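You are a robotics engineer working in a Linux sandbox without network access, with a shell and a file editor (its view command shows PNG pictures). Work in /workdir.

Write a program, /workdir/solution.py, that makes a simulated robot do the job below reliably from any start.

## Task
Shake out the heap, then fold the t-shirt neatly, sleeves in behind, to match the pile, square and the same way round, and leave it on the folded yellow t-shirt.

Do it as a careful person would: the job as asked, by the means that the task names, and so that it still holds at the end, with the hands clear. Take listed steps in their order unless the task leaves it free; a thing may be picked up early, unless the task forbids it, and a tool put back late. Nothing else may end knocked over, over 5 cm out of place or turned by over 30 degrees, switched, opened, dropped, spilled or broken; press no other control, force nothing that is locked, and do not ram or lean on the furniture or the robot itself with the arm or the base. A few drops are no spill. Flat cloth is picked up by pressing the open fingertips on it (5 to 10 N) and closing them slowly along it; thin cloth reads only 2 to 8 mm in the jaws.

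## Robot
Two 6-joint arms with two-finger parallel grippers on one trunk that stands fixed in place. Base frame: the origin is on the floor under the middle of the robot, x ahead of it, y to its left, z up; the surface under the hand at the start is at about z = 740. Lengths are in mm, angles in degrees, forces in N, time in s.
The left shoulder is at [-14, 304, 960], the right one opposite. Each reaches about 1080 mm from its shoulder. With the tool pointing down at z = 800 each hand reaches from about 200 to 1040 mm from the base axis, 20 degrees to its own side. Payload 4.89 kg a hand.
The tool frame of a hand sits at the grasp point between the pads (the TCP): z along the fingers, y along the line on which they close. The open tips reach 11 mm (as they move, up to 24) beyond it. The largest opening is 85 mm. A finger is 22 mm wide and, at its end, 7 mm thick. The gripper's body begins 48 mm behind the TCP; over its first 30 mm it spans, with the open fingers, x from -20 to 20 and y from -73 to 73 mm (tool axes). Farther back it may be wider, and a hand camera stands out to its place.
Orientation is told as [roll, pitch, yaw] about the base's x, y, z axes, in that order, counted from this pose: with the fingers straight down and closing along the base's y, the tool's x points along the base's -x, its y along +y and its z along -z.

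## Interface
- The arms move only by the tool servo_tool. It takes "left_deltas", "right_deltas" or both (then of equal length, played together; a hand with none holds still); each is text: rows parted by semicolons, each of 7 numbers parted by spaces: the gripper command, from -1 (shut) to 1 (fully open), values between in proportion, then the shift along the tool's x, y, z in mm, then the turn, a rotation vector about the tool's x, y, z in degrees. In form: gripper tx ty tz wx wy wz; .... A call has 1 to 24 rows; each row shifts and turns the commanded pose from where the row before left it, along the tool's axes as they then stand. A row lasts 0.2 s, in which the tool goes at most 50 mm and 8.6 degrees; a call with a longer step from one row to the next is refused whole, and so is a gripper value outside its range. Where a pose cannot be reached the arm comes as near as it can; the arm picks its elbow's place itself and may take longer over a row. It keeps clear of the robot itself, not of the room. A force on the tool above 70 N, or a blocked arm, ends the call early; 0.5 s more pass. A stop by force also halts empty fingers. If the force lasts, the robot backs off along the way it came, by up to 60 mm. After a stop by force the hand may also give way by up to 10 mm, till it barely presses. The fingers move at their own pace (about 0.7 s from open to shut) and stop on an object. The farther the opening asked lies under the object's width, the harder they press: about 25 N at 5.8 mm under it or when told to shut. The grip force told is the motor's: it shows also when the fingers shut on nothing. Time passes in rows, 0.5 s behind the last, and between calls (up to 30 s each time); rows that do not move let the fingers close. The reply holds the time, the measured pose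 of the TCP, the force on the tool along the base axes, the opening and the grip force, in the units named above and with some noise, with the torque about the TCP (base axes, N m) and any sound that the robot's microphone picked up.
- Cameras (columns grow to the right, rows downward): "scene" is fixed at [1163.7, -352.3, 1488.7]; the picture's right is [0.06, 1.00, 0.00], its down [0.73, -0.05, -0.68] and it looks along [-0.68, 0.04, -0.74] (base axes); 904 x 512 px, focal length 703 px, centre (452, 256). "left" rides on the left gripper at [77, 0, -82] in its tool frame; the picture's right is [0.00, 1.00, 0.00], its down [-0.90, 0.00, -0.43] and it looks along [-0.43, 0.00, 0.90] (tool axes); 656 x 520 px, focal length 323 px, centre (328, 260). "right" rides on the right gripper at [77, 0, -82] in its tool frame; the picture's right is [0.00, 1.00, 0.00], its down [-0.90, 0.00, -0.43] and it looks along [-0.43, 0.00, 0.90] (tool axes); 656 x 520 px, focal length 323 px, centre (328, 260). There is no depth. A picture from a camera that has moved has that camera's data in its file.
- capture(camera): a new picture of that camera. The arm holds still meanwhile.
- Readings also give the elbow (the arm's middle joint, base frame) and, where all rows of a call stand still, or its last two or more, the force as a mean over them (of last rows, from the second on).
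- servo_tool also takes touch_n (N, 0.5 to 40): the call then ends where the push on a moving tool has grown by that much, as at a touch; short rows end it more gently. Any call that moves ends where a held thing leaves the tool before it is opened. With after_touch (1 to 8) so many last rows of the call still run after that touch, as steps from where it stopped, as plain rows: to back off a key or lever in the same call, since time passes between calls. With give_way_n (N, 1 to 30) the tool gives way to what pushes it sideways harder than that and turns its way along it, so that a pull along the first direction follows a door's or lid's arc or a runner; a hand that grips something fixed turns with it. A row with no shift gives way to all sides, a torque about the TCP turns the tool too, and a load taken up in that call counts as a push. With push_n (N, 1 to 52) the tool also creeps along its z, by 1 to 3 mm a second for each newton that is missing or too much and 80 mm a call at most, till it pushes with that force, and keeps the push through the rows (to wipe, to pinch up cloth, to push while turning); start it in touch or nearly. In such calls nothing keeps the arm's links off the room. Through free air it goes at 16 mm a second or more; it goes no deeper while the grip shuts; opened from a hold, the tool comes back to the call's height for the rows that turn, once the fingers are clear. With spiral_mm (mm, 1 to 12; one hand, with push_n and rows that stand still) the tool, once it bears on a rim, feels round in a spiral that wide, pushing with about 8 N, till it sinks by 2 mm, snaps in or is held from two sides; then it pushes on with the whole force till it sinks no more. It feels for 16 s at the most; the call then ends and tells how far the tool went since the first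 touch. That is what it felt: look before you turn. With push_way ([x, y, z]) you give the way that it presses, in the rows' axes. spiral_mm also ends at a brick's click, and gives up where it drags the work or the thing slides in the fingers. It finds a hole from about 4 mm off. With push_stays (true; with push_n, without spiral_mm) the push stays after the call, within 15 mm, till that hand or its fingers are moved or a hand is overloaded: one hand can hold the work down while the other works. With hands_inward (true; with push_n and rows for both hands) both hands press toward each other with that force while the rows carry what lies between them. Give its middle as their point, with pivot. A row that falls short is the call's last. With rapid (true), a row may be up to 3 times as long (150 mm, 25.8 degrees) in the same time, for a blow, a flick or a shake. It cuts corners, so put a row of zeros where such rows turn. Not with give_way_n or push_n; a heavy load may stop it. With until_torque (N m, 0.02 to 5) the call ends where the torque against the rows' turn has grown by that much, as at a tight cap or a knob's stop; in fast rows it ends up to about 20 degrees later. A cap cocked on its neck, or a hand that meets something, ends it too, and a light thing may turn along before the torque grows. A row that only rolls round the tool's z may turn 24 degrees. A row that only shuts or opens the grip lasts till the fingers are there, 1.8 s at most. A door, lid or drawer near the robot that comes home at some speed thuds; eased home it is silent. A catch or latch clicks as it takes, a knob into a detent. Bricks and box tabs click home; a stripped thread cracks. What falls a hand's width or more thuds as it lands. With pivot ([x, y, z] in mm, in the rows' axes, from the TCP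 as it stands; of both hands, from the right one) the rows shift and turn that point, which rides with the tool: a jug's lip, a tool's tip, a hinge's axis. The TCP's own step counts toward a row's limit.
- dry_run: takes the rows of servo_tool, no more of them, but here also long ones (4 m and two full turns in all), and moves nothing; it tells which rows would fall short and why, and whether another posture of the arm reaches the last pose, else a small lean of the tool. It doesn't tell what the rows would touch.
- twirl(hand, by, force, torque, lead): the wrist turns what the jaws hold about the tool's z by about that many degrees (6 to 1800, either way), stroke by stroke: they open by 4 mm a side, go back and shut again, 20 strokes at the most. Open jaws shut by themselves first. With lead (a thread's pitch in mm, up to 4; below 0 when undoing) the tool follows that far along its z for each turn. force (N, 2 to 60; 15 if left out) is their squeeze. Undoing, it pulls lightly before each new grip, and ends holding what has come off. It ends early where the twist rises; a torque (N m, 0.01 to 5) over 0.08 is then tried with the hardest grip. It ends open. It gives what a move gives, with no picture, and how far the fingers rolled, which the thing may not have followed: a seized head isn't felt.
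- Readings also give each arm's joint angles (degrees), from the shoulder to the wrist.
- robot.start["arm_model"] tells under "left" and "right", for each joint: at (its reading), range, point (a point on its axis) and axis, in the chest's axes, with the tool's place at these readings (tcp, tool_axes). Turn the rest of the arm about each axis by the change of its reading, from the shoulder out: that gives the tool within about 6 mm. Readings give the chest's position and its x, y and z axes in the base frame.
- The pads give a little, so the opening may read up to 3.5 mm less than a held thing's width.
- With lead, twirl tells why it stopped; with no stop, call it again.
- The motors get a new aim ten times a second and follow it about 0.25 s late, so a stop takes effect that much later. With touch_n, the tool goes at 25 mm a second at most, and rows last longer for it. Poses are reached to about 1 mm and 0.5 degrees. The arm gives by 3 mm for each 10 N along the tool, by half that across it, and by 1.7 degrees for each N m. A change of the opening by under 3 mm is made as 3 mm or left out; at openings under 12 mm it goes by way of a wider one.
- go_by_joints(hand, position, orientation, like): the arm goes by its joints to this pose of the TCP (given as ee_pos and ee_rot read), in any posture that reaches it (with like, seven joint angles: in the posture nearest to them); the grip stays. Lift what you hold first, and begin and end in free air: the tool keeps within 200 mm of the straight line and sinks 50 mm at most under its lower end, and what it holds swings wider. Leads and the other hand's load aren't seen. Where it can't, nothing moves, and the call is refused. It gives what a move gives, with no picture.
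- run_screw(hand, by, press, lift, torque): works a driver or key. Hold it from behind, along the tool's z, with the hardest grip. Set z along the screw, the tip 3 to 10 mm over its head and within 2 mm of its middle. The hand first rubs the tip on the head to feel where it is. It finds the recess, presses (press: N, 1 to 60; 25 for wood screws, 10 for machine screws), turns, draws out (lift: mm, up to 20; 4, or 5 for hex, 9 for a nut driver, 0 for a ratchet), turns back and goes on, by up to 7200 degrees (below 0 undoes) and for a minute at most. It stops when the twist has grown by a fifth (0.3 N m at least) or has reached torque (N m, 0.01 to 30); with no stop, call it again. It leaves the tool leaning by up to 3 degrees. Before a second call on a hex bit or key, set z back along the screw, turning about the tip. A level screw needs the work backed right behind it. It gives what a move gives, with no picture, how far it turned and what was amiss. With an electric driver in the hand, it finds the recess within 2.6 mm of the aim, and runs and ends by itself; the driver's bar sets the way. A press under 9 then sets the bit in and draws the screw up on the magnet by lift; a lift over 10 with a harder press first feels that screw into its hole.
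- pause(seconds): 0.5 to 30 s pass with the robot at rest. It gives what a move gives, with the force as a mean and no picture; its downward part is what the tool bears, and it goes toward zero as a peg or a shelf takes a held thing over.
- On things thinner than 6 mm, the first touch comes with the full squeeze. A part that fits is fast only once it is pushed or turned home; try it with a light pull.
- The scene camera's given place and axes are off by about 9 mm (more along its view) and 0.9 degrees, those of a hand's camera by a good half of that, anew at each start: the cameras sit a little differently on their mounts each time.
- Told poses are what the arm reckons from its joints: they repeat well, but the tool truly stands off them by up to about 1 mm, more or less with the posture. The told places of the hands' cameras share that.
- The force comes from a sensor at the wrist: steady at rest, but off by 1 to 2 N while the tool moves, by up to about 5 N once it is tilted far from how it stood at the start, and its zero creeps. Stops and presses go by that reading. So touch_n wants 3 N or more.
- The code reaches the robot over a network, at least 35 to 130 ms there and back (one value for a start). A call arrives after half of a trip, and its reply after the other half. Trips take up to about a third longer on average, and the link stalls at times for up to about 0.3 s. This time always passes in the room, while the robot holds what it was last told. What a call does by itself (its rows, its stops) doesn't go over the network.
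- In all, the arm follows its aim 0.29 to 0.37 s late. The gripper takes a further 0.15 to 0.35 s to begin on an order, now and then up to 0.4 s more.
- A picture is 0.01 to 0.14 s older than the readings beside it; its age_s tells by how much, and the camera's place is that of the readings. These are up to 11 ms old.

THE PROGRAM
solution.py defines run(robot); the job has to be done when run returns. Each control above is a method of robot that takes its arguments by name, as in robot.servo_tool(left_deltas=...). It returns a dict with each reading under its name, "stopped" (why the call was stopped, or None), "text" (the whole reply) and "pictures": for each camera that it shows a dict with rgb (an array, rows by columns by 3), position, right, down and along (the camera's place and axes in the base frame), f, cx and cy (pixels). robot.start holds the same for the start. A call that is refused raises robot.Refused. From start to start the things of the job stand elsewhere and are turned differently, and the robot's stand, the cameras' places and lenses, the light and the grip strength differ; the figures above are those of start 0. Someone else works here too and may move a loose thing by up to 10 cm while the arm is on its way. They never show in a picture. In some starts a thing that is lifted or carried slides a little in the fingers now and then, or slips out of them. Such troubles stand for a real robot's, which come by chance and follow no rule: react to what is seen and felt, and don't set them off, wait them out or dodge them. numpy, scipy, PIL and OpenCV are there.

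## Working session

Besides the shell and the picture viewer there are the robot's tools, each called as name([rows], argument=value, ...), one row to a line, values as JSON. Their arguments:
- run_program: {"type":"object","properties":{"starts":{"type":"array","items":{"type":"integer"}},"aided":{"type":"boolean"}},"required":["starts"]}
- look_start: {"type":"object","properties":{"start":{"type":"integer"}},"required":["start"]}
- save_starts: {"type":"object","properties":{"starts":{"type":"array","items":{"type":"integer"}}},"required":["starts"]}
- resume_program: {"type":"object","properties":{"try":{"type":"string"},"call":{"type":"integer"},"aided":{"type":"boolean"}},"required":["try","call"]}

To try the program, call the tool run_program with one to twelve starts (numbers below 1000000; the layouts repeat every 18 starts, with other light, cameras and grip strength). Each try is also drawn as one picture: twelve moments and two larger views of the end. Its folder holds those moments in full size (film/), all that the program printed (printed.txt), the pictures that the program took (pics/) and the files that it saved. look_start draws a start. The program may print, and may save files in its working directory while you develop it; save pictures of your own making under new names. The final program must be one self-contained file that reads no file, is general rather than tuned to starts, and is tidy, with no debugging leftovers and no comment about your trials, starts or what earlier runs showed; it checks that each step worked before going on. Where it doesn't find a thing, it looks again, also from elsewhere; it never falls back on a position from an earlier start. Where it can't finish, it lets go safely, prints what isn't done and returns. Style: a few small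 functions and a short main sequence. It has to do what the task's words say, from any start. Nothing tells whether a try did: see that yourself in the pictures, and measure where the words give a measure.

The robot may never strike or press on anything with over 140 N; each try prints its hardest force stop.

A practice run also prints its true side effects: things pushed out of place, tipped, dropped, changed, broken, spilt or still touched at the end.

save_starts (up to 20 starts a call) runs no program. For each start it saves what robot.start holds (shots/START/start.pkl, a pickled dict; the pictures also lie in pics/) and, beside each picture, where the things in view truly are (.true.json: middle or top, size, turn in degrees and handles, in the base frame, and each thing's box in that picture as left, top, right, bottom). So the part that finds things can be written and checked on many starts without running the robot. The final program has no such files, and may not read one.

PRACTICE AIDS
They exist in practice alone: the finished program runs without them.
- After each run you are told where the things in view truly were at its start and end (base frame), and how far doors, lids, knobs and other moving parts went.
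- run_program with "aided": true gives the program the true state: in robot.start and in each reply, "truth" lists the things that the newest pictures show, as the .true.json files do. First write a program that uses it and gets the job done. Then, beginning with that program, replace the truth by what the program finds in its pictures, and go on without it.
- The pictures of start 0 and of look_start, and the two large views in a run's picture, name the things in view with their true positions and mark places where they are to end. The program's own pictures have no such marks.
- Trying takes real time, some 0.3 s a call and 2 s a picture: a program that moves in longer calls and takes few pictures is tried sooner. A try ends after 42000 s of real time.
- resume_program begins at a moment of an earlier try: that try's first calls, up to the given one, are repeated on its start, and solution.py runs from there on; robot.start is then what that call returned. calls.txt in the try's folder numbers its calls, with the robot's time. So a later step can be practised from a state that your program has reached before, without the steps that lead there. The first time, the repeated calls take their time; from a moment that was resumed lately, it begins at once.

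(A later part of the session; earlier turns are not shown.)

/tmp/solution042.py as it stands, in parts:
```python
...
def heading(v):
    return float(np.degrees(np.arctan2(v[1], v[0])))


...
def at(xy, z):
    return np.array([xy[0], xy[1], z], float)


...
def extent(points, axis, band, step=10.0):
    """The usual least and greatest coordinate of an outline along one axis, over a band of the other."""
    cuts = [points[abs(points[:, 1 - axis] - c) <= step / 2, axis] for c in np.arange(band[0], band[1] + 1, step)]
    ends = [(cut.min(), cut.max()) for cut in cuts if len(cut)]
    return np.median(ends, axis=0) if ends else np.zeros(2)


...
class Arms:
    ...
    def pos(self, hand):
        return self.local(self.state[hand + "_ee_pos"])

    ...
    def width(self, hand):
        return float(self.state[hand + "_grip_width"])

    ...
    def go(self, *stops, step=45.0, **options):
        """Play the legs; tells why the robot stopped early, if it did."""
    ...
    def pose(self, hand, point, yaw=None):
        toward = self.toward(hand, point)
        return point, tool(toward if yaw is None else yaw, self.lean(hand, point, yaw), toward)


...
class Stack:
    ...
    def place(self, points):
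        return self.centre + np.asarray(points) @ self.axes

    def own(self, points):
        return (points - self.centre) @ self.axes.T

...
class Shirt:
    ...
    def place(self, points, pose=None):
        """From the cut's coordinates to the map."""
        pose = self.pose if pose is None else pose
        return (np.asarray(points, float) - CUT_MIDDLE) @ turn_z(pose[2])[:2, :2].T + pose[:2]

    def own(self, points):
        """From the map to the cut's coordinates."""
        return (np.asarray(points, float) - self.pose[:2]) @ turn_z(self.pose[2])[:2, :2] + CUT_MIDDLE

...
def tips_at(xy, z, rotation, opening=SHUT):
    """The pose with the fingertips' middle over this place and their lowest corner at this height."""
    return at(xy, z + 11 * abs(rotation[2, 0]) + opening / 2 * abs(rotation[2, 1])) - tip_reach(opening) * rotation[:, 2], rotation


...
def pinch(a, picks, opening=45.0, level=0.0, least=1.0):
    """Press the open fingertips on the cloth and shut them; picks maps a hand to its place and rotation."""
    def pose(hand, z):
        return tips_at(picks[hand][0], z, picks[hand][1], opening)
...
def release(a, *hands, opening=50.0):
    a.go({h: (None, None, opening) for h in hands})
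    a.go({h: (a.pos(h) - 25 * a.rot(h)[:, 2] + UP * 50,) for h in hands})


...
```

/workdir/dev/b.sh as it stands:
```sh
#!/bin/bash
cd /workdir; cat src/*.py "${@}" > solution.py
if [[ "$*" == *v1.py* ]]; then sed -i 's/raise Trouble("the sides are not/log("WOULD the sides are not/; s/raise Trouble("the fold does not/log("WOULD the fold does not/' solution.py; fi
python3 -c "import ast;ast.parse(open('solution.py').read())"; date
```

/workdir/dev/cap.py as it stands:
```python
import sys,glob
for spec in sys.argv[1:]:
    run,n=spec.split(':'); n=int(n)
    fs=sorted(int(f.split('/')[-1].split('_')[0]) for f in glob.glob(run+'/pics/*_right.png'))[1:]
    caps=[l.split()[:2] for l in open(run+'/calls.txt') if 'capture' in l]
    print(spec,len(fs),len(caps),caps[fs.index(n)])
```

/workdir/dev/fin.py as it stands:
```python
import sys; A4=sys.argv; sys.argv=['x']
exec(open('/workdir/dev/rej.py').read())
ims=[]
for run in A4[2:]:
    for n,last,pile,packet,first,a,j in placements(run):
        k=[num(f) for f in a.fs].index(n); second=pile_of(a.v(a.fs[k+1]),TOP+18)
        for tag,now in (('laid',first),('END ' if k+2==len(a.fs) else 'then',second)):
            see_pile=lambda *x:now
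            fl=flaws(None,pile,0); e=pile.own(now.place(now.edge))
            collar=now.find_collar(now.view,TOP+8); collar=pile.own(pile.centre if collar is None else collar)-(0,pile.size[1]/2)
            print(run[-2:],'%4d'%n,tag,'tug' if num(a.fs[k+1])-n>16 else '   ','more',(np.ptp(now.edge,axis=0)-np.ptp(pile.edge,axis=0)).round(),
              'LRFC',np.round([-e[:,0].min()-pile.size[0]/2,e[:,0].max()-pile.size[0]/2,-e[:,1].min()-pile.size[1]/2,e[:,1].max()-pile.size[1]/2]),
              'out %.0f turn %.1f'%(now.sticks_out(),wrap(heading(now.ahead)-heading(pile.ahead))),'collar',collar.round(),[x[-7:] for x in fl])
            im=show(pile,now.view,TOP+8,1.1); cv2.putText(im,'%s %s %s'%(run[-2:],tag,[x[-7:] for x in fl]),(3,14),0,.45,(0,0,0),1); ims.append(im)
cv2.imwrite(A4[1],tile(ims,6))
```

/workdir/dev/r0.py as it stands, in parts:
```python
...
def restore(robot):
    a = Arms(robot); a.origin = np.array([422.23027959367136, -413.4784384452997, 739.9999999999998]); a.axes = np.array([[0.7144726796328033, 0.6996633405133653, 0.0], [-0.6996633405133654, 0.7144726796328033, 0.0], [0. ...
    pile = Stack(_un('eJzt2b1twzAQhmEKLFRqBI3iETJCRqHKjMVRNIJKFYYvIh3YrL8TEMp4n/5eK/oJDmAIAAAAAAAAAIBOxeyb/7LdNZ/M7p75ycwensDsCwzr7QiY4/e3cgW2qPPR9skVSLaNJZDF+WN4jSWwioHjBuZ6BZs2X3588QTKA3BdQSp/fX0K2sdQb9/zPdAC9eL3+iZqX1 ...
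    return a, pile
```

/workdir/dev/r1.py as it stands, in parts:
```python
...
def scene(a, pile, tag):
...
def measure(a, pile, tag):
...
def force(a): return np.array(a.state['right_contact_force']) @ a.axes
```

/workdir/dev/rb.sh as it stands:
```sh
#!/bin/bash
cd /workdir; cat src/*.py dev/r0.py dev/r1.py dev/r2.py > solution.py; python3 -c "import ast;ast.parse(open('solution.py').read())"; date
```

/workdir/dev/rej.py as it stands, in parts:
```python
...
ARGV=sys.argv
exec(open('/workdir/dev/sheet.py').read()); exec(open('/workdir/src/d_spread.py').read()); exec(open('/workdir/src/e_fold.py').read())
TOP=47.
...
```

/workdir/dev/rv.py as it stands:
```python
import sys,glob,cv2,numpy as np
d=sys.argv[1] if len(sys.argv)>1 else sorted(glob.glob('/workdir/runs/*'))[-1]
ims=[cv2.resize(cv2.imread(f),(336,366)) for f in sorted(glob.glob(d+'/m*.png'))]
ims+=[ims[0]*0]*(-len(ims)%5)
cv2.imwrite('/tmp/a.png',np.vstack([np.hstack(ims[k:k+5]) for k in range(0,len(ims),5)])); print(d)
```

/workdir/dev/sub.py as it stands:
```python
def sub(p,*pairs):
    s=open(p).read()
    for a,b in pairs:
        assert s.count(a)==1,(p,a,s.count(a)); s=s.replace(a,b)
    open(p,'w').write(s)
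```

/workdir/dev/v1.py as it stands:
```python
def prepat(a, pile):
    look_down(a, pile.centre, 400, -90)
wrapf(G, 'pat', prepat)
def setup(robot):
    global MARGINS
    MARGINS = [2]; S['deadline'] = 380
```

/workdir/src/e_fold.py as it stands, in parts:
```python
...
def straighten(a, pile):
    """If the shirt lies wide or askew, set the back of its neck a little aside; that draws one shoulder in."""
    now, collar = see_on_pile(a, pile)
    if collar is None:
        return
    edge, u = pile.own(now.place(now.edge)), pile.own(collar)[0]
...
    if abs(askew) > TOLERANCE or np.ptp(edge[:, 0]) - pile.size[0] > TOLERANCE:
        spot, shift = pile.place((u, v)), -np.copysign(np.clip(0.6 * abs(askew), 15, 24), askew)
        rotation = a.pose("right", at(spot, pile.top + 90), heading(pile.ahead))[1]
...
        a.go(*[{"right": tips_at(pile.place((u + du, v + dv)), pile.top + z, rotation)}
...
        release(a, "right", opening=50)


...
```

View /tmp/a.png

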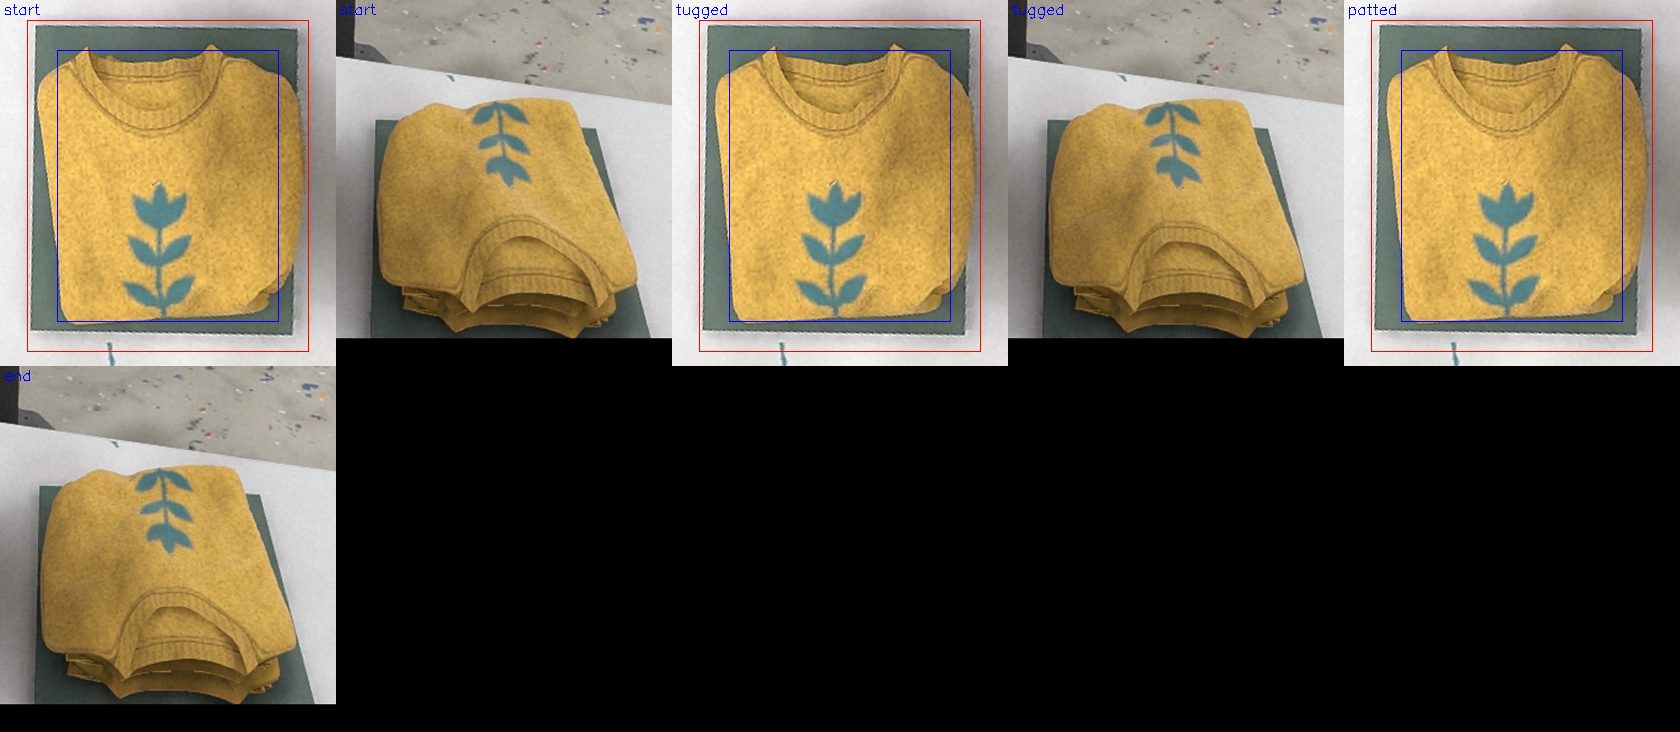

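```bash
cd /workdir; python3 - <<'E'
exec(open('dev/sub.py').read())
sub('src/e_fold.py',("np.clip(0.6 * abs(askew), 15, 24)","np.clip(0.7 * abs(askew), 22, 28)"))
E
dev/rb.sh; for b in 030 031 042; do for r in runs/${b}_*; do f=$(ls -tr $r/pics | head -1); l=$(ls -tr $r/pics | tail -1); echo -n "$(basename $r | cut -c10-):$(tail -1 $r/calls.txt | cut -d' ' -f2)/$(( ($(stat -c %Y $r/pics/$l) - $(stat -c %Y $r/pics/$f)) ))  "; done; echo; done
```

```text
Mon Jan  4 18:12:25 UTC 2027
36:2094.5/0  37:424.7/0  38:721.1/0  39:332.4/0  40:640.2/0  41:844.6/0  42:334.0/0  43:1372.8/0  44:662.4/0  45:1710.4/0  46:1617.9/0  47:388.2/0  
48:2177.6/0  49:482.3/0  50:741.0/0  51:1071.7/0  52:1904.8/0  53:509.4/0  54:336.4/0  55:2313.3/0  56:786.2/0  57:784.0/0  58:423.8/0  59:1211.7/0  
60:344.6/0  61:484.5/0  62:476.8/0  63:466.8/0  64:572.0/0  65:400.7/0  66:1489.2/0  67:348.8/0  68:422.3/0  69:363.4/0  70:402.2/0  71:335.5/0  
```

resume_program(try="031_start55", call=176, aided=true)

```text
start 55: the program ran to its end; ended at 353 s after 29 calls; force stops 0; side effects: none; picture: runs/047_start55/film.png
truly, at the start (base frame, mm): yellow pile top [831.0, -301.0, 791.0], turned -126.0 degrees; yellow printed t-shirt middle [572.0, -533.0, 770.0], its own corners (two of the hem, then the upper outer ends) [[627.0, -577.0, 742.0], [584.0, -543.0, 741.0], [618.0, -435.0, 741.0], [561.0, -629.0, 741.0]], the middle of its top edge [529.0, -453.0, 744.0], 20% lying open
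truly, at the end (base frame, mm): yellow pile top [830.0, -300.0, 791.0], turned -126.0 degrees; yellow printed t-shirt middle [817.0, -303.0, 802.0], its own corners (two of the hem, then the upper outer ends) [[913.0, -343.0, 797.0], [886.0, -370.0, 801.0], [822.0, -331.0, 804.0], [840.0, -355.0, 811.0]], the middle of its top edge [904.0, -364.0, 795.0], 28% lying open; folded yellow t-shirt middle [824.0, -301.0, 780.0], turned -125.0 degrees; folded yellow t-shirt middle [840.0, -301.0, 759.0], turned -127.0 degrees; stock board middle [831.0, -301.0, 744.0], turned -126.0 degrees
start      t=314 wall=1 more [29.  0.] LRFC [16. 21.  1.  3.] out 6 turn 3.0 collar [-15.  -9.] crease 0.0 W [-90  88] [-93 106] [-99 112] [-105  111] [-107  104]
      PILE [-4.5  2.8] -126.0
      TRUE hem [[-17, 94, 9], [19, 86, 13]] slv [[23, 14, 14], [29, 42, 24]] neck [[-13, 100, 9]] corners [[-79, -109, 23], [92, -81, 16], [99, 88, -2], [-101, 89, 8]] thick 34
tugged     t=331 wall=126 more [19.  1.] LRFC [ 6. 19. -2.  6.] out 5 turn 1.2 collar [-1. -5.] crease 136.0 W [-88  89] [-89 106] [-91 110] [-95 110] [-97 104]
      PILE [-4.5  2.8] -126.0
      TRUE hem [[-16, 95, 7], [23, 88, 11]] slv [[26, 14, 15], [34, 43, 22]] neck [[6, 100, 7]] corners [[-79, -106, 16], [92, -80, 17], [100, 89, -4], [-94, 87, 6]] thick 39
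patted     t=353 wall=211 more [21. -1.] LRFC [ 7. 20. -2.  4.] out 5 turn 1.5 collar [-2. -5.] crease 60.0 W [-88  89] [-89 106] [-92 112] [-97 110] [-98 104]
      PILE [-4.5  2.8] -126.0
      TRUE hem [[-16, 95, 7], [21, 89, 11]] slv [[26, 14, 14], [35, 42, 21]] neck [[6, 100, 5]] corners [[-80, -106, 15], [92, -81, 16], [102, 88, -7], [-94, 87, 6]] thick 37
```

```bash
cd /workdir; python3 dev/rv.py; dev/b.sh; diff solution.py /tmp/solution042.py
```

```text
/workdir/runs/047_start55
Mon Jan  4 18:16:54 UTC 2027
1057c1057
<     askew, v = extent(edge, 0, (60, 80)).mean() + u, extent(edge, 1, (u - 10, u + 10))[1] - 28
---
>     askew, v = extent(edge, 0, (60, 80)).mean() + u, extent(edge, 1, (u - 10, u + 10))[1] - 10
1059c1059
<         spot, shift = pile.place((u, v)), -np.copysign(np.clip(0.7 * abs(askew), 22, 28), askew)
---
>         spot, shift = pile.place((u, v)), -np.copysign(np.clip(0.6 * abs(askew), 15, 24), askew)
1061c1061
<         pinch(a, {"right": (spot, rotation)}, 32, pile.top + 6, least=0)
---
>         pinch(a, {"right": (spot, rotation)}, 30, pile.top + 6, least=0)
1063,1064c1063,1064
<                for du, dv, z in ((0, -4, 45), (shift, -4, 45), (shift, -1, 7))], step=15)
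<         release(a, "right", opening=50)
---
>                for du, dv, z in ((0, -4, 47), (shift, -4, 47), (shift, -1, 10))], step=15)
>         release(a, "right", opening=42)
```

View /tmp/a.png

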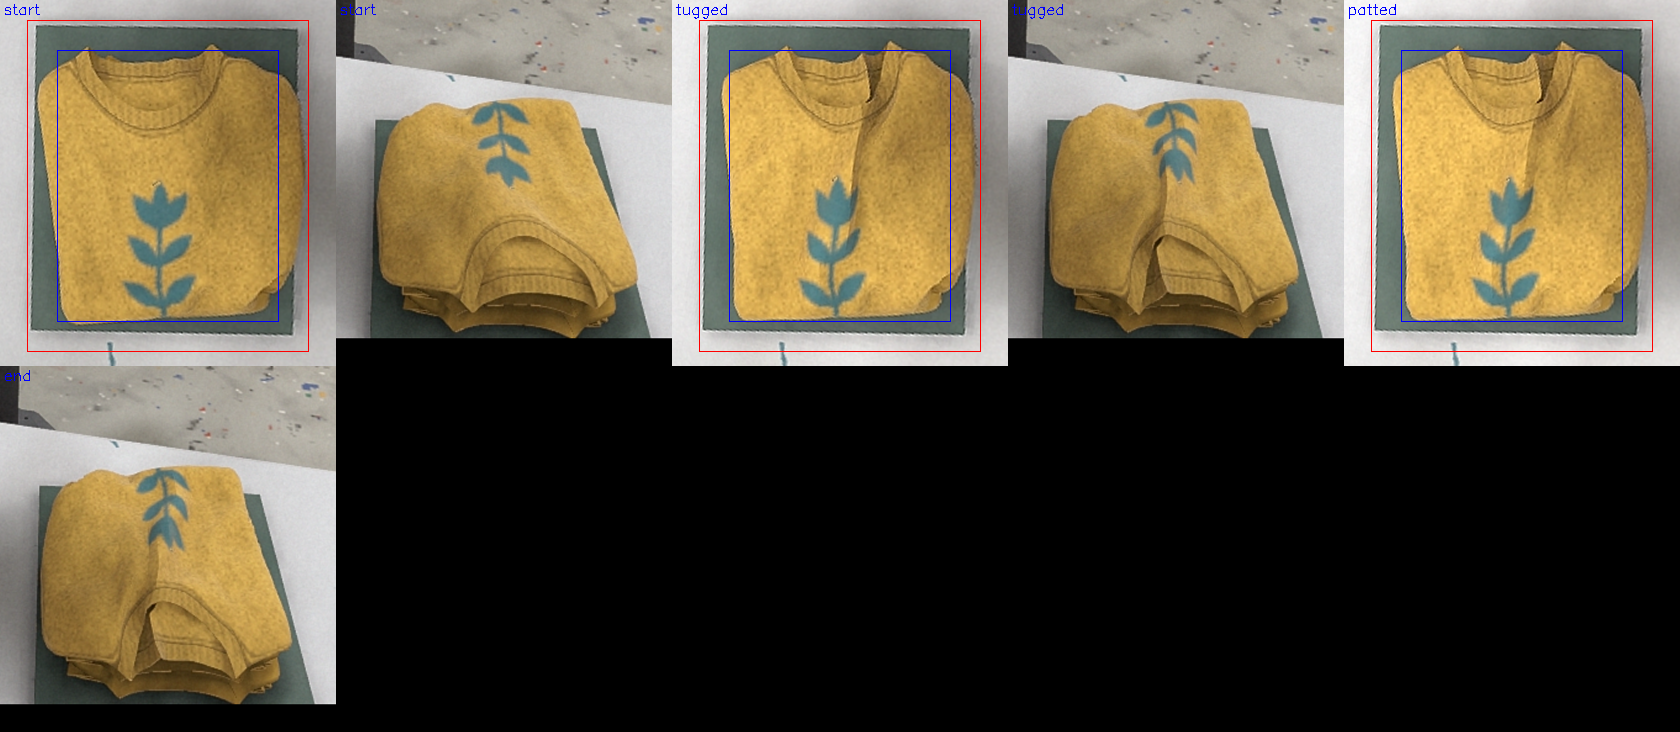

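```bash
cd /workdir; python3 - <<'E'
exec(open('dev/sub.py').read())
sub('src/e_fold.py',("np.clip(0.7 * abs(askew), 22, 28)","np.clip(0.6 * abs(askew), 15, 22)"))
E
dev/b.sh; python3 dev/fin.py /tmp/a.png runs/042_start67 runs/042_start69 runs/042_start68; nproc
```

```text
67  205 laid tug more [10. 11.] LRFC [16. -2.  3. 12.] out 7 turn 4.0 collar [-22.   2.] []
67  205 END  tug more [ 9. 12.] LRFC [14.  0.  4. 11.] out 5 turn 2.7 collar [-22.   0.] []
69  207 laid tug more [21. 19.] LRFC [-3. 27.  3.  8.] out 9 turn -6.5 collar [-0. -3.] ['he pile']
69  207 END  tug more [18. 21.] LRFC [-2. 22.  5. 12.] out 8 turn -5.3 collar [-2. -7.] []
68  251 laid     more [18. 11.] LRFC [14.  9. -2. 11.] out 12 turn -1.8 collar [-2.  2.] []
68  251 END      more [19. 15.] LRFC [14. 10. -2. 14.] out 12 turn -2.3 collar [-5.  1.] []
2
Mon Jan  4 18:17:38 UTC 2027
```

View /tmp/a.png

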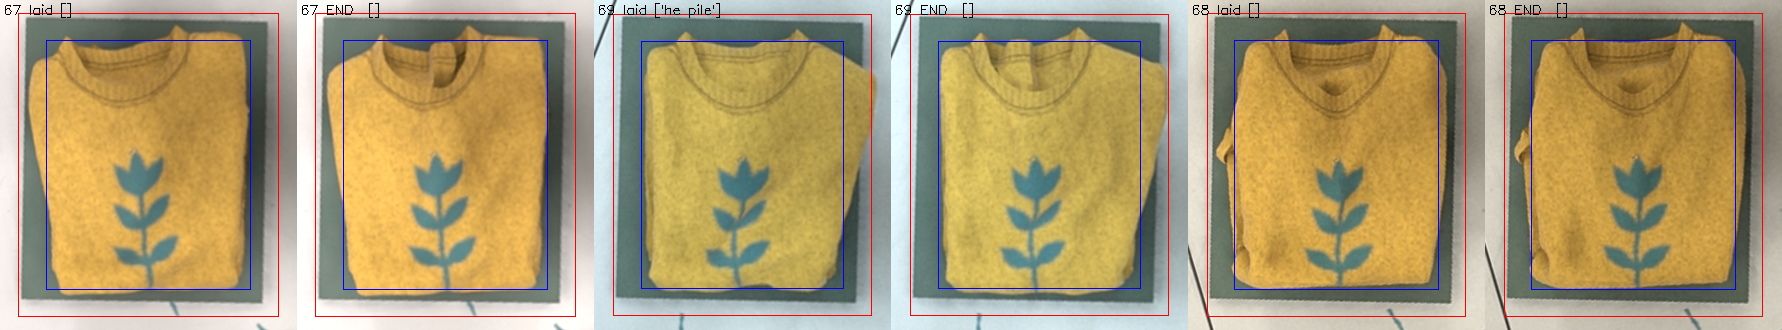

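run_program(starts=[72,73,74,75,76,77,78,79,80,81])

```text
start 72: the program ran to its end; ended at 386 s after 218 calls; force stops 0; side effects: none; picture: runs/048_start72/film.png
truly, at the start (base frame, mm): yellow pile top [809.0, -282.0, 791.0], turned -128.0 degrees; yellow printed t-shirt middle [572.0, -533.0, 770.0], its own corners (two of the hem, then the upper outer ends) [[627.0, -577.0, 742.0], [584.0, -543.0, 741.0], [618.0, -436.0, 741.0], [561.0, -629.0, 741.0]], the middle of its top edge [529.0, -453.0, 744.0], 20% lying open
truly, at the end (base frame, mm): yellow pile top [809.0, -282.0, 791.0], turned -128.0 degrees; yellow printed t-shirt middle [791.0, -282.0, 804.0], its own corners (two of the hem, then the upper outer ends) [[857.0, -322.0, 801.0], [828.0, -341.0, 801.0], [802.0, -365.0, 801.0], [809.0, -246.0, 800.0]], the middle of its top edge [882.0, -345.0, 792.0], 26% lying open; folded yellow t-shirt middle [802.0, -282.0, 780.0], turned -127.0 degrees; folded yellow t-shirt middle [817.0, -283.0, 759.0], turned -130.0 degrees; stock board middle [809.0, -282.0, 744.0], turned -128.0 degrees

start 73: the program ran to its end; ended at 505 s after 258 calls; force stops 0; side effects: none; picture: runs/048_start73/film.png
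truly, at the start (base frame, mm): yellow pile top [831.0, -301.0, 791.0], turned -126.0 degrees; yellow printed t-shirt middle [572.0, -533.0, 770.0], its own corners (two of the hem, then the upper outer ends) [[627.0, -577.0, 742.0], [584.0, -543.0, 741.0], [618.0, -435.0, 741.0], [561.0, -629.0, 741.0]], the middle of its top edge [529.0, -453.0, 744.0], 20% lying open
truly, at the end (base frame, mm): yellow pile top [831.0, -300.0, 791.0], turned -126.0 degrees; yellow printed t-shirt middle [812.0, -295.0, 804.0], its own corners (two of the hem, then the upper outer ends) [[856.0, -356.0, 799.0], [875.0, -389.0, 799.0], [786.0, -362.0, 799.0], [851.0, -301.0, 799.0]], the middle of its top edge [905.0, -352.0, 792.0], 25% lying open; folded yellow t-shirt middle [824.0, -301.0, 780.0], turned -125.0 degrees; folded yellow t-shirt middle [840.0, -300.0, 759.0], turned -128.0 degrees; stock board middle [831.0, -300.0, 744.0], turned -126.0 degrees

start 74: the program ran to its end; ended at 379 s after 214 calls; force stops 0; side effects: none; picture: runs/048_start74/film.png
truly, at the start (base frame, mm): yellow pile top [853.0, -306.0, 791.0], turned -132.0 degrees; yellow printed t-shirt middle [602.0, -528.0, 770.0], its own corners (two of the hem, then the upper outer ends) [[546.0, -483.0, 742.0], [590.0, -518.0, 741.0], [556.0, -625.0, 741.0], [613.0, -432.0, 741.0]], the middle of its top edge [644.0, -608.0, 744.0], 20% lying open
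truly, at the end (base frame, mm): yellow pile top [853.0, -306.0, 791.0], turned -132.0 degrees; yellow printed t-shirt middle [844.0, -300.0, 803.0], its own corners (two of the hem, then the upper outer ends) [[888.0, -340.0, 807.0], [890.0, -386.0, 795.0], [826.0, -357.0, 800.0], [907.0, -326.0, 802.0]], the middle of its top edge [938.0, -359.0, 792.0], 27% lying open; folded yellow t-shirt middle [847.0, -306.0, 780.0], turned -130.0 degrees; folded yellow t-shirt middle [860.0, -309.0, 759.0], turned -133.0 degrees; stock board middle [853.0, -306.0, 744.0], turned -132.0 degrees

start 75: the program ran to its end; ended at 712 s after 373 calls; force stops 0; side effects: none; picture: runs/048_start75/film.png
truly, at the start (base frame, mm): yellow pile top [831.0, -298.0, 791.0], turned -147.0 degrees; yellow printed t-shirt middle [572.0, -533.0, 770.0], its own corners (two of the hem, then the upper outer ends) [[627.0, -577.0, 742.0], [584.0, -543.0, 741.0], [618.0, -435.0, 741.0], [561.0, -629.0, 741.0]], the middle of its top edge [529.0, -453.0, 744.0], 20% lying open
truly, at the end (base frame, mm): yellow pile top [831.0, -297.0, 791.0], turned -147.0 degrees; yellow printed t-shirt middle [816.0, -294.0, 803.0], its own corners (two of the hem, then the upper outer ends) [[903.0, -336.0, 801.0], [850.0, -367.0, 801.0], [792.0, -394.0, 804.0], [816.0, -304.0, 799.0]], the middle of its top edge [880.0, -390.0, 792.0], 28% lying open; folded yellow t-shirt middle [825.0, -296.0, 780.0], turned -146.0 degrees; folded yellow t-shirt middle [830.0, -304.0, 759.0], turned -148.0 degrees; stock board middle [831.0, -297.0, 744.0], turned -147.0 degrees

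start 76: the program ran to its end; ended at 500 s after 268 calls; force stops 0; side effects: none; picture: runs/048_start76/film.png
truly, at the start (base frame, mm): yellow pile top [811.0, -295.0, 791.0], turned -128.0 degrees; yellow printed t-shirt middle [602.0, -528.0, 770.0], its own corners (two of the hem, then the upper outer ends) [[547.0, -483.0, 742.0], [590.0, -518.0, 741.0], [556.0, -625.0, 741.0], [613.0, -432.0, 741.0]], the middle of its top edge [644.0, -608.0, 744.0], 20% lying open
truly, at the end (base frame, mm): yellow pile top [812.0, -294.0, 791.0], turned -129.0 degrees; yellow printed t-shirt middle [802.0, -297.0, 803.0], its own corners (two of the hem, then the upper outer ends) [[867.0, -340.0, 800.0], [856.0, -383.0, 795.0], [861.0, -313.0, 800.0], [843.0, -339.0, 803.0]], the middle of its top edge [891.0, -364.0, 803.0], 27% lying open; folded yellow t-shirt middle [805.0, -294.0, 780.0], turned -127.0 degrees; folded yellow t-shirt middle [820.0, -295.0, 759.0], turned -130.0 degrees; stock board middle [812.0, -294.0, 744.0], turned -129.0 degrees

start 77: the program ran to its end; ended at 585 s after 314 calls; force stops 0; side effects: none; picture: runs/048_start77/film.png
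truly, at the start (base frame, mm): yellow pile top [834.0, -291.0, 791.0], turned -115.0 degrees; yellow printed t-shirt middle [572.0, -533.0, 770.0], its own corners (two of the hem, then the upper outer ends) [[627.0, -577.0, 742.0], [584.0, -543.0, 741.0], [618.0, -435.0, 741.0], [561.0, -629.0, 741.0]], the middle of its top edge [529.0, -453.0, 744.0], 20% lying open
truly, at the end (base frame, mm): yellow pile top [834.0, -291.0, 791.0], turned -115.0 degrees; yellow printed t-shirt middle [821.0, -297.0, 802.0], its own corners (two of the hem, then the upper outer ends) [[897.0, -327.0, 802.0], [874.0, -384.0, 798.0], [855.0, -357.0, 795.0], [858.0, -264.0, 800.0]], the middle of its top edge [920.0, -343.0, 797.0], 28% lying open; folded yellow t-shirt middle [828.0, -293.0, 780.0], turned -114.0 degrees; folded yellow t-shirt middle [840.0, -293.0, 759.0], turned -117.0 degrees; stock board middle [834.0, -291.0, 744.0], turned -115.0 degrees

start 78: the program ran to its end; ended at 948 s after 483 calls; force stops 0; side effects: none; picture: runs/048_start78/film.png
truly, at the start (base frame, mm): yellow pile top [870.0, -300.0, 791.0], turned -159.0 degrees; yellow printed t-shirt middle [572.0, -533.0, 770.0], its own corners (two of the hem, then the upper outer ends) [[627.0, -577.0, 742.0], [584.0, -543.0, 741.0], [618.0, -436.0, 741.0], [561.0, -629.0, 741.0]], the middle of its top edge [529.0, -453.0, 744.0], 20% lying open
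truly, at the end (base frame, mm): yellow pile top [870.0, -300.0, 791.0], turned -159.0 degrees; yellow printed t-shirt middle [861.0, -289.0, 803.0], its own corners (two of the hem, then the upper outer ends) [[914.0, -339.0, 799.0], [873.0, -370.0, 795.0], [828.0, -366.0, 806.0], [901.0, -322.0, 800.0]], the middle of its top edge [903.0, -402.0, 791.0], 29% lying open; folded yellow t-shirt middle [864.0, -296.0, 780.0], turned -158.0 degrees; folded yellow t-shirt middle [874.0, -300.0, 759.0], turned -160.0 degrees; stock board middle [870.0, -300.0, 744.0], turned -159.0 degrees

start 79: the program ran to its end; ended at 549 s after 276 calls; force stops 0; side effects: none; picture: runs/048_start79/film.png
truly, at the start (base frame, mm): yellow pile top [842.0, -306.0, 791.0], turned -152.0 degrees; yellow printed t-shirt middle [572.0, -533.0, 770.0], its own corners (two of the hem, then the upper outer ends) [[627.0, -577.0, 742.0], [584.0, -543.0, 741.0], [618.0, -435.0, 741.0], [561.0, -629.0, 741.0]], the middle of its top edge [529.0, -453.0, 744.0], 20% lying open
truly, at the end (base frame, mm): yellow pile top [842.0, -306.0, 791.0], turned -152.0 degrees; yellow printed t-shirt middle [829.0, -300.0, 804.0], its own corners (two of the hem, then the upper outer ends) [[868.0, -360.0, 811.0], [864.0, -385.0, 804.0], [833.0, -352.0, 800.0], [813.0, -314.0, 799.0]], the middle of its top edge [895.0, -376.0, 792.0], 27% lying open; folded yellow t-shirt middle [835.0, -303.0, 780.0], turned -151.0 degrees; folded yellow t-shirt middle [843.0, -309.0, 759.0], turned -154.0 degrees; stock board middle [842.0, -306.0, 744.0], turned -152.0 degrees

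start 80: the program ran to its end; ended at 446 s after 239 calls; force stops 0; side effects: none; picture: runs/048_start80/film.png
truly, at the start (base frame, mm): yellow pile top [824.0, -273.0, 791.0], turned -143.0 degrees; yellow printed t-shirt middle [572.0, -533.0, 770.0], its own corners (two of the hem, then the upper outer ends) [[627.0, -577.0, 742.0], [584.0, -543.0, 741.0], [618.0, -436.0, 741.0], [561.0, -629.0, 741.0]], the middle of its top edge [529.0, -453.0, 744.0], 20% lying open
truly, at the end (base frame, mm): yellow pile top [824.0, -273.0, 791.0], turned -143.0 degrees; yellow printed t-shirt middle [815.0, -265.0, 804.0], its own corners (two of the hem, then the upper outer ends) [[858.0, -314.0, 801.0], [841.0, -340.0, 796.0], [810.0, -327.0, 802.0], [832.0, -312.0, 813.0]], the middle of its top edge [894.0, -353.0, 791.0], 27% lying open; folded yellow t-shirt middle [817.0, -272.0, 780.0], turned -141.0 degrees; folded yellow t-shirt middle [822.0, -281.0, 759.0], turned -144.0 degrees; stock board middle [824.0, -273.0, 744.0], turned -143.0 degrees

start 81: the program ran to its end; ended at 853 s after 432 calls; force stops 0; side effects: none; picture: runs/048_start81/film.png
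truly, at the start (base frame, mm): yellow pile top [835.0, -258.0, 791.0], turned -141.0 degrees; yellow printed t-shirt middle [572.0, -533.0, 770.0], its own corners (two of the hem, then the upper outer ends) [[627.0, -577.0, 742.0], [584.0, -543.0, 741.0], [618.0, -436.0, 741.0], [561.0, -629.0, 741.0]], the middle of its top edge [529.0, -453.0, 744.0], 20% lying open; folded yellow t-shirt middle [828.0, -257.0, 780.0], turned -139.0 degrees
truly, at the end (base frame, mm): yellow pile top [834.0, -258.0, 791.0], turned -141.0 degrees; yellow printed t-shirt middle [821.0, -255.0, 804.0], its own corners (two of the hem, then the upper outer ends) [[880.0, -312.0, 798.0], [843.0, -325.0, 803.0], [842.0, -349.0, 793.0], [832.0, -214.0, 799.0]], the middle of its top edge [900.0, -332.0, 802.0], 26% lying open; folded yellow t-shirt middle [828.0, -257.0, 780.0], turned -139.0 degrees; folded yellow t-shirt middle [834.0, -265.0, 759.0], turned -142.0 degrees; stock board middle [834.0, -258.0, 744.0], turned -141.0 degrees
```

```bash
cd /workdir; cp solution.py /tmp/solution048.py; cp -r src /tmp/src048; cat runs/048_*/printed.txt; python3 dev/fin.py /tmp/a.png runs/048_start*
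```

```text
72  241 laid     more [ 8. 19.] LRFC [-2. 14.  7.  9.] out 9 turn -2.5 collar [ 9. -5.] []
72  241 END      more [ 9. 20.] LRFC [-2. 15.  7.  9.] out 9 turn -3.1 collar [ 6. -3.] []
73  277 laid tug more [2. 3.] LRFC [ 7. -2.  7. -1.] out 7 turn 1.7 collar [-26. -14.] []
73  277 END  tug more [-0.  6.] LRFC [ 0.  3.  7. -1.] out 5 turn -0.3 collar [-14. -12.] []
74  236 laid     more [11. 13.] LRFC [14.  0.  7. 11.] out 8 turn 3.1 collar [-19.   2.] []
74  236 END      more [12. 14.] LRFC [14.  1.  7. 11.] out 8 turn 2.8 collar [-20.   2.] []
75  182 laid     more [18. 18.] LRFC [16.  6. 10. 14.] out 15 turn 1.9 collar [4. 5.] ['cks out']
75  182 then     more [17. 18.] LRFC [15.  6. 10. 12.] out 14 turn 1.5 collar [4. 3.] []
75  408 laid     more [15. 16.] LRFC [ 4. 16.  4.  9.] out 7 turn -2.2 collar [7. 1.] []
75  408 END      more [16. 18.] LRFC [ 4. 17.  5. 11.] out 7 turn -1.6 collar [6. 2.] []
76  289 laid tug more [25. 12.] LRFC [16. 13.  3. 12.] out 13 turn 0.9 collar [-5.  2.] ['o large']
76  289 END  tug more [18. 14.] LRFC [ 7. 15. -1. 15.] out 9 turn -0.7 collar [7. 4.] []
77  339 laid tug more [23. 12.] LRFC [11. 15.  2.  9.] out 8 turn -1.3 collar [-12.   1.] []
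77  339 END  tug more [15. 18.] LRFC [ 2. 21.  2. 10.] out 8 turn -4.9 collar [-1.  1.] []
78  288 laid     more [17. 10.] LRFC [17.  7.  7.  2.] out 15 turn 2.4 collar [ 1. -3.] ['cks out']
78  288 then     more [18.  9.] LRFC [17.  8.  7.  2.] out 14 turn 2.4 collar [ 2. -2.] []
78  523 laid     more [13. 18.] LRFC [11.  6. 10. 12.] out 7 turn 1.3 collar [7. 6.] []
78  523 END      more [14. 17.] LRFC [11.  8.  9. 12.] out 6 turn 1.3 collar [7. 5.] []
79  305 laid     more [15.  4.] LRFC [ 8. 12.  1.  2.] out 10 turn -1.4 collar [-18.  -7.] []
79  305 END      more [17.  6.] LRFC [ 9. 12.  2.  3.] out 9 turn -1.5 collar [-17.  -8.] []
80  264 laid     more [ 7. 19.] LRFC [11.  3.  9. 15.] out 8 turn 3.0 collar [-8.  6.] []
80  264 END      more [ 5. 16.] LRFC [11.  2.  9. 13.] out 7 turn 3.3 collar [-9.  5.] []
81  464 laid tug more [-0. 17.] LRFC [10. -3.  8. 15.] out 9 turn 2.5 collar [-37.  -0.] ['f place']
81  464 END  tug more [-3. 18.] LRFC [-1.  3.  6. 12.] out 7 turn -1.4 collar [-20.   2.] []
```

View /tmp/a.png

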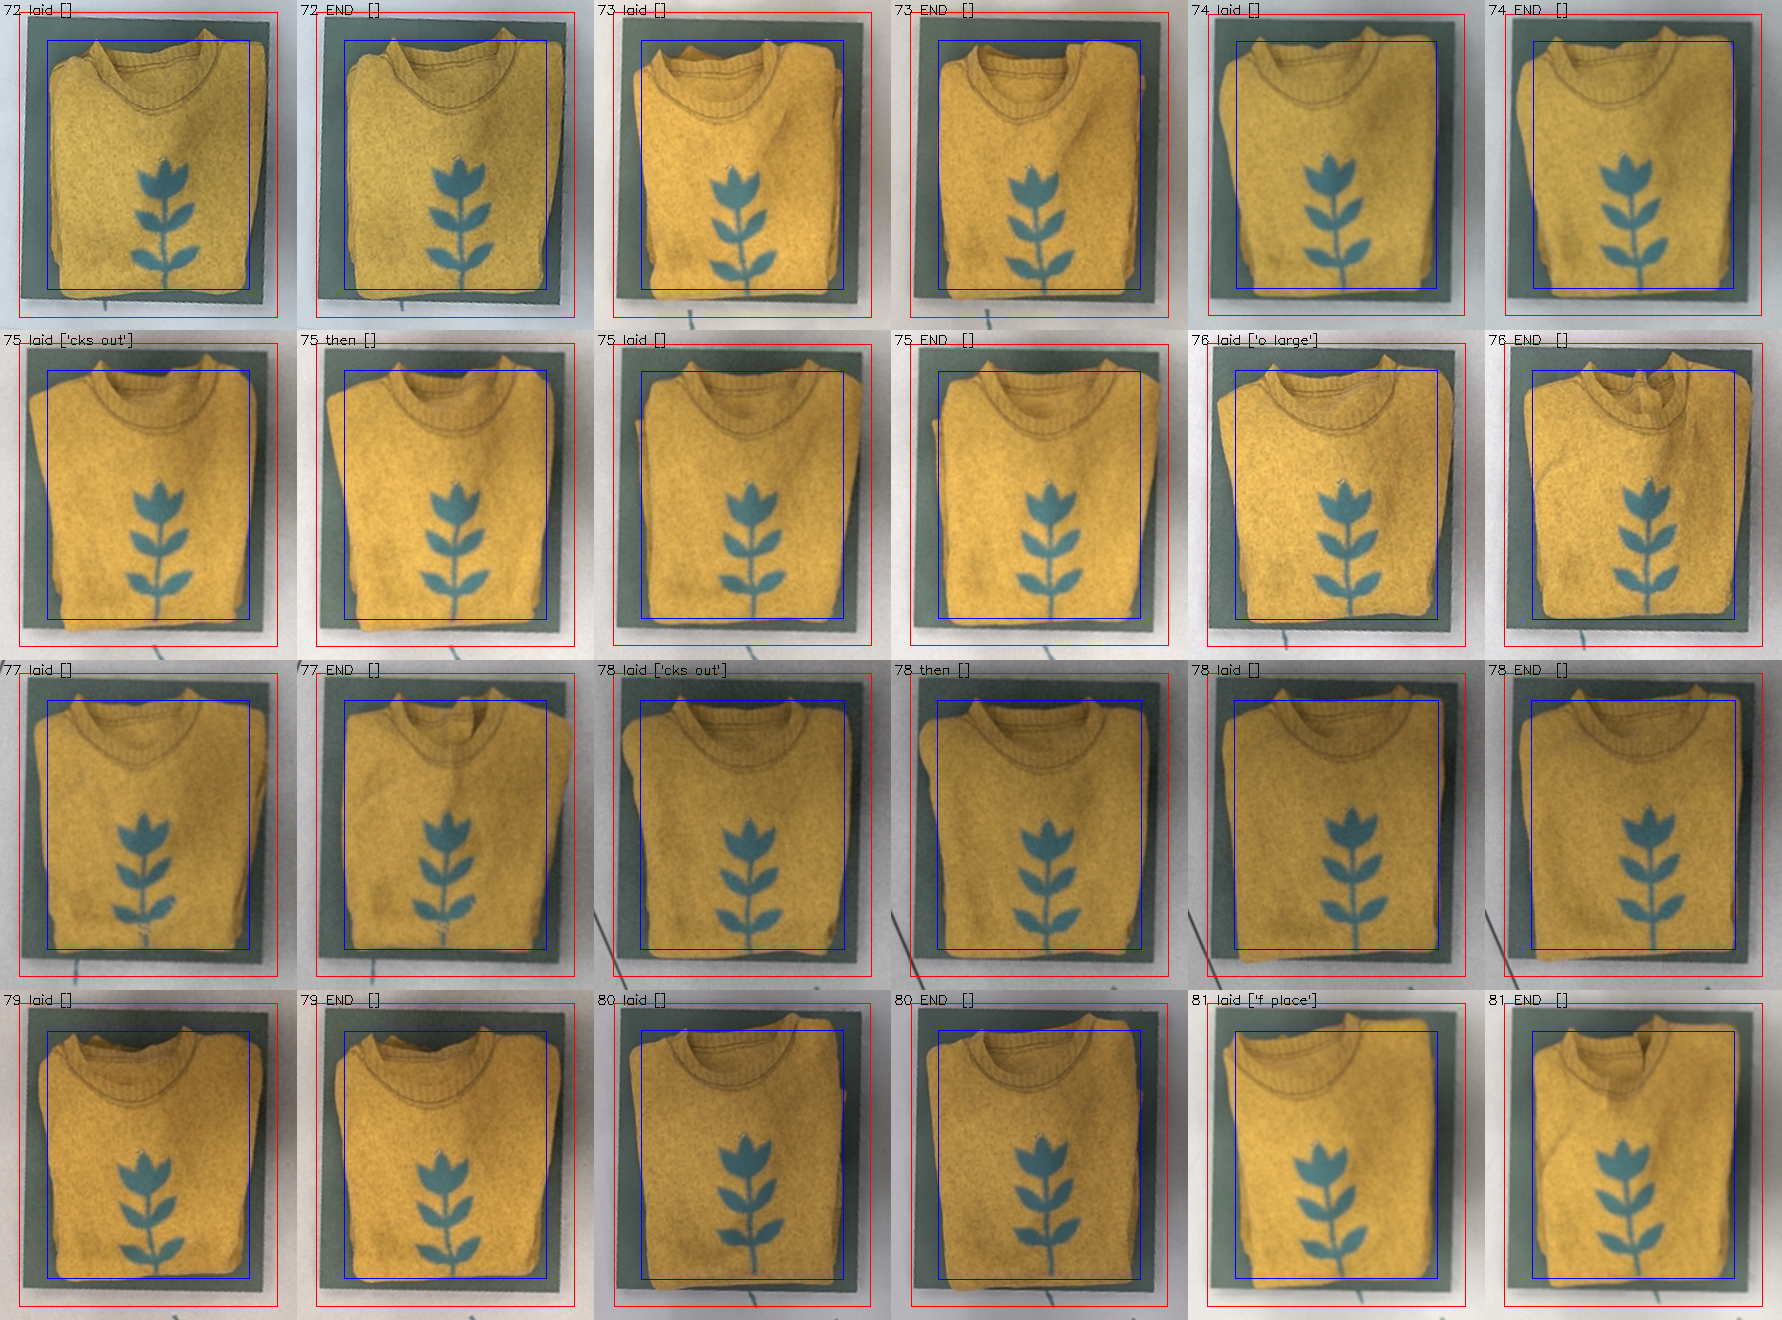

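```bash
cd /workdir; python3 dev/cap.py runs/048_start76:289 runs/048_start77:339 runs/048_start81:464 runs/048_start73:277; cat dev/rej.py; grep -n "def tips_at" -A8 src/*.py
cat > dev/r2.py <<'E'
def tug(a, pile, now, shift, spread, z0=7, z1=5, lift=45, deep=28, bite=32):
    u = pile.own(now.collar)[0]; e = pile.own(now.place(now.edge)); v = extent(e, 1, (u - 10, u + 10))[1] - deep
    spot = pile.place((u, v)); rotation = a.pose('right', at(spot, pile.top + 90), heading(pile.ahead))[1]
    pinch(a, {'right': (spot, rotation)}, bite, pile.top + 6, 0)
    print('pinch', u, v, a.width('right'), force(a), a.pos('right'))
    a.go(*[{'right': tips_at(pile.place((u + du, v + dv)), pile.top + z, rotation)} for du, dv, z in ((0, -4, lift), (shift, -4, lift), (shift, -1, z0))], step=15)
    print('down', force(a))
    end = pile.place((u + shift, v - 1))
    a.go(*[{'right': (*tips_at(end, pile.top + z0 + (z1 - z0) * o / spread, rotation, o), o), 'rows': 2} for o in np.linspace(20, spread, 4)])
    print('spread', force(a), a.width('right'))
    release(a, 'right', opening=spread)
def run(robot):
    a, pile = restore(robot); pile.top = 50
    now = measure(a, pile, 'start')
    tug(a, pile, now, 22, 66); now = measure(a, pile, 'tugged'); scene(a, pile, 'tugged')
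E
cp /tmp/r0_55.py dev/r0.py; dev/rb.sh
```

```text
runs/048_start76:289 35 35 ['248', '462.2']
runs/048_start77:339 39 39 ['294', '548.3']
runs/048_start81:464 50 50 ['412', '820.5']
runs/048_start73:277 33 33 ['238', '467.0']
#!/usr/bin/env python3
# rej.py out run... : every placement on the pile, with the program's own measures (lens calibration replayed)
import sys
ARGV=sys.argv
exec(open('/workdir/dev/sheet.py').read()); exec(open('/workdir/src/d_spread.py').read()); exec(open('/workdir/src/e_fold.py').read())
TOP=47.
class Rep:
    def __init__(s,run):
        s.run=run; s.fs=pics(run); s.origin,s.axes=frame(run); s.lens_shift=np.zeros(3)
    def v(s,f):
        v=view(f,s.origin,s.axes); v.origin=v.origin+v.axes@s.lens_shift; return v
def feed(a,fs):
    global look_down
    it=iter(fs); look_down=lambda *x,**k:a.v(next(it))
def pile_of(v,top):
    cloth,printed,board=colour_maps(v,top-10)
    parts=[p for p in blobs(cloth,8000) if area(board&(distance_from(p)<20))>1500]
    printed&=parts[0]
    p=Stack(parts[0],printed,middle_of(parts[0])-middle_of(printed) if printed.any() else (1,0)); p.top=top; p.creased=crease_map(v,top-10); p.view=v; return p
def placements(run):
    a=Rep(run); fs=a.fs; cam=[view(f,a.origin,a.axes).origin for f in fs]
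    feed(a,fs[3:5]); centre_lens(a,middle_of(min(blobs(colour_maps(a.v(fs[4]),20)[0],3000),key=lambda m:abs(middle_of(m)[1]))))
    k=next(i for i in range(6,len(fs)) if cam[i][2]>540)
    p=pile_of(a.v(fs[k-4]),50); feed(a,fs[k-3:k-1]); level_lens(a,p,TOP)
    out=[]
    for i in range(k,len(fs)-1):
        if cam[i][2]<440 and cam[i][1]<100 and cam[i+1][1]>150:
            j=i
            while cam[j][1]<100: j-=1
            pile=pile_of(a.v(fs[j]),TOP); v=a.v(fs[i]); cloth,printed,_=colour_maps(v)
            packet=Stack(blobs(cloth&beside(pile),3000)[0],printed,(0,-1)); packet.view=v
            out.append((num(fs[i+1]),i+2==len(fs),pile,packet,pile_of(a.v(fs[i+1]),TOP+18),a,j))
    return out
def show(st,v,z,s=1.,rects=((0,(255,0,0)),(25,(0,0,255)))):
    U,V=np.meshgrid(np.arange(-135,135,1/s),np.arange(150,-150,-1/s))
    g=st.place(np.dstack([U,V])); px=v.project(np.dstack([g,np.full(U.shape,z)])).astype(np.float32)
    im=cv2.remap(v.rgb,px[...,0],px[...,1],cv2.INTER_CUBIC)[...,::-1].copy()
    for d,c in rects:
        w,h=st.size/2+d; cv2.rectangle(im,(int((135-w)*s),int((150-h)*s)),(int((135+w)*s),int((150+h)*s)),c,1)
    return im
if ARGV[0].endswith('rej.py'):
    ims=[]
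    for run in ARGV[2:]:
        for n,last,pile,packet,now,a,j in placements(run):
            see_pile=lambda *x:now
            fl=flaws(None,pile,2); e=pile.own(now.place(now.edge))
            collar=now.find_collar(now.view,TOP+8); collar=pile.own(pile.centre if collar is None else collar)-(0,pile.size[1]/2)
            print(run[-2:],'%4d'%n,'END' if last else '   ','pile',np.ptp(pile.edge,axis=0).round(),'packet',packet.size.round(),'more',(np.ptp(now.edge,axis=0)-np.ptp(pile.edge,axis=0)).round(),
              'LRFC',np.round([-e[:,0].min()-pile.size[0]/2,e[:,0].max()-pile.size[0]/2,-e[:,1].min()-pile.size[1]/2,e[:,1].max()-pile.size[1]/2]),
              'out %.0f turn %.1f'%(now.sticks_out(),wrap(heading(now.ahead)-heading(pile.ahead))),'collar',collar.round(),[x[-7:] for x in fl])
            if True:
                im=show(pile,now.view,TOP+8); cv2.putText(im,'%s %d %s'%(run[-2:],n,[x[-7:] for x in fl]),(3,14),0,.4,(255,255,255),1); ims.append(im)
    if ims: cv2.imwrite(ARGV[1],tile(ims,7))
src/d_spread.py:27:def tips_at(xy, z, rotation, opening=SHUT):
src/d_spread.py-28-    """The pose with the fingertips' middle over this place and their lowest corner at this height."""
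src/d_spread.py-29-    return at(xy, z + 11 * abs(rotation[2, 0]) + opening / 2 * abs(rotation[2, 1])) - tip_reach(opening) * rotation[:, 2], rotation
src/d_spread.py-30-
src/d_spread.py-31-
src/d_spread.py-32-def carry_at(a, hand, xy, z, yaw=None):
src/d_spread.py-33-    return tips_at(xy, z, a.pose(hand, at(xy, z + 20), yaw)[1])
src/d_spread.py-34-
src/d_spread.py-35-
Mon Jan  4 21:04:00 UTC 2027
```

resume_program(try="031_start55", call=176, aided=true)

```text
start 55: the program ran to its end; ended at 330 s after 12 calls; force stops 0; side effects: none; picture: runs/049_start55/film.png
truly, at the start (base frame, mm): yellow pile top [831.0, -301.0, 791.0], turned -126.0 degrees; yellow printed t-shirt middle [572.0, -533.0, 770.0], its own corners (two of the hem, then the upper outer ends) [[627.0, -577.0, 742.0], [584.0, -543.0, 741.0], [618.0, -435.0, 741.0], [561.0, -629.0, 741.0]], the middle of its top edge [529.0, -453.0, 744.0], 20% lying open
truly, at the end (base frame, mm): yellow pile top [830.0, -300.0, 791.0], turned -126.0 degrees; yellow printed t-shirt middle [817.0, -303.0, 802.0], its own corners (two of the hem, then the upper outer ends) [[915.0, -342.0, 797.0], [883.0, -372.0, 800.0], [821.0, -332.0, 805.0], [839.0, -355.0, 811.0]], the middle of its top edge [906.0, -364.0, 798.0], 29% lying open; folded yellow t-shirt middle [824.0, -301.0, 780.0], turned -125.0 degrees; folded yellow t-shirt middle [840.0, -301.0, 759.0], turned -127.0 degrees; stock board middle [831.0, -301.0, 744.0], turned -126.0 degrees
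start      t=314 wall=2131 more [29.  1.] LRFC [16. 21.  1.  3.] out 6 turn 3.2 collar [-16. -10.] crease 0.0 W [-90  88] [-93 106] [-99 112] [-106  110] [-107  104]
pinch -15.771911146029968 75.45902677877123 2.4 [-0.  -0.6  3. ] [281.8 389.3  80.2]
down [-0.9 -0.3  2.8]
spread [-0.1 -0.6  5.4] 66.8
tugged     t=330 wall=2281 more [24. -0.] LRFC [ 9. 20. -1.  6.] out 6 turn 1.8 collar [-2. -7.] crease 0.0 W [-89  89] [-90 106] [-95 110] [-99 110] [-99 104]
      PILE [-4.5  2.8] -126.0
      TRUE hem [[-18, 97, 7], [25, 87, 10]] slv [[27, 14, 15], [36, 41, 21]] neck [[5, 102, 8]] corners [[-78, -107, 15], [92, -82, 16], [104, 86, -10], [-95, 87, 3]] thick 33
```

```bash
cd /workdir; python3 dev/rv.py; cp /tmp/solution048.py solution.py
```

```text
/workdir/runs/049_start55
```

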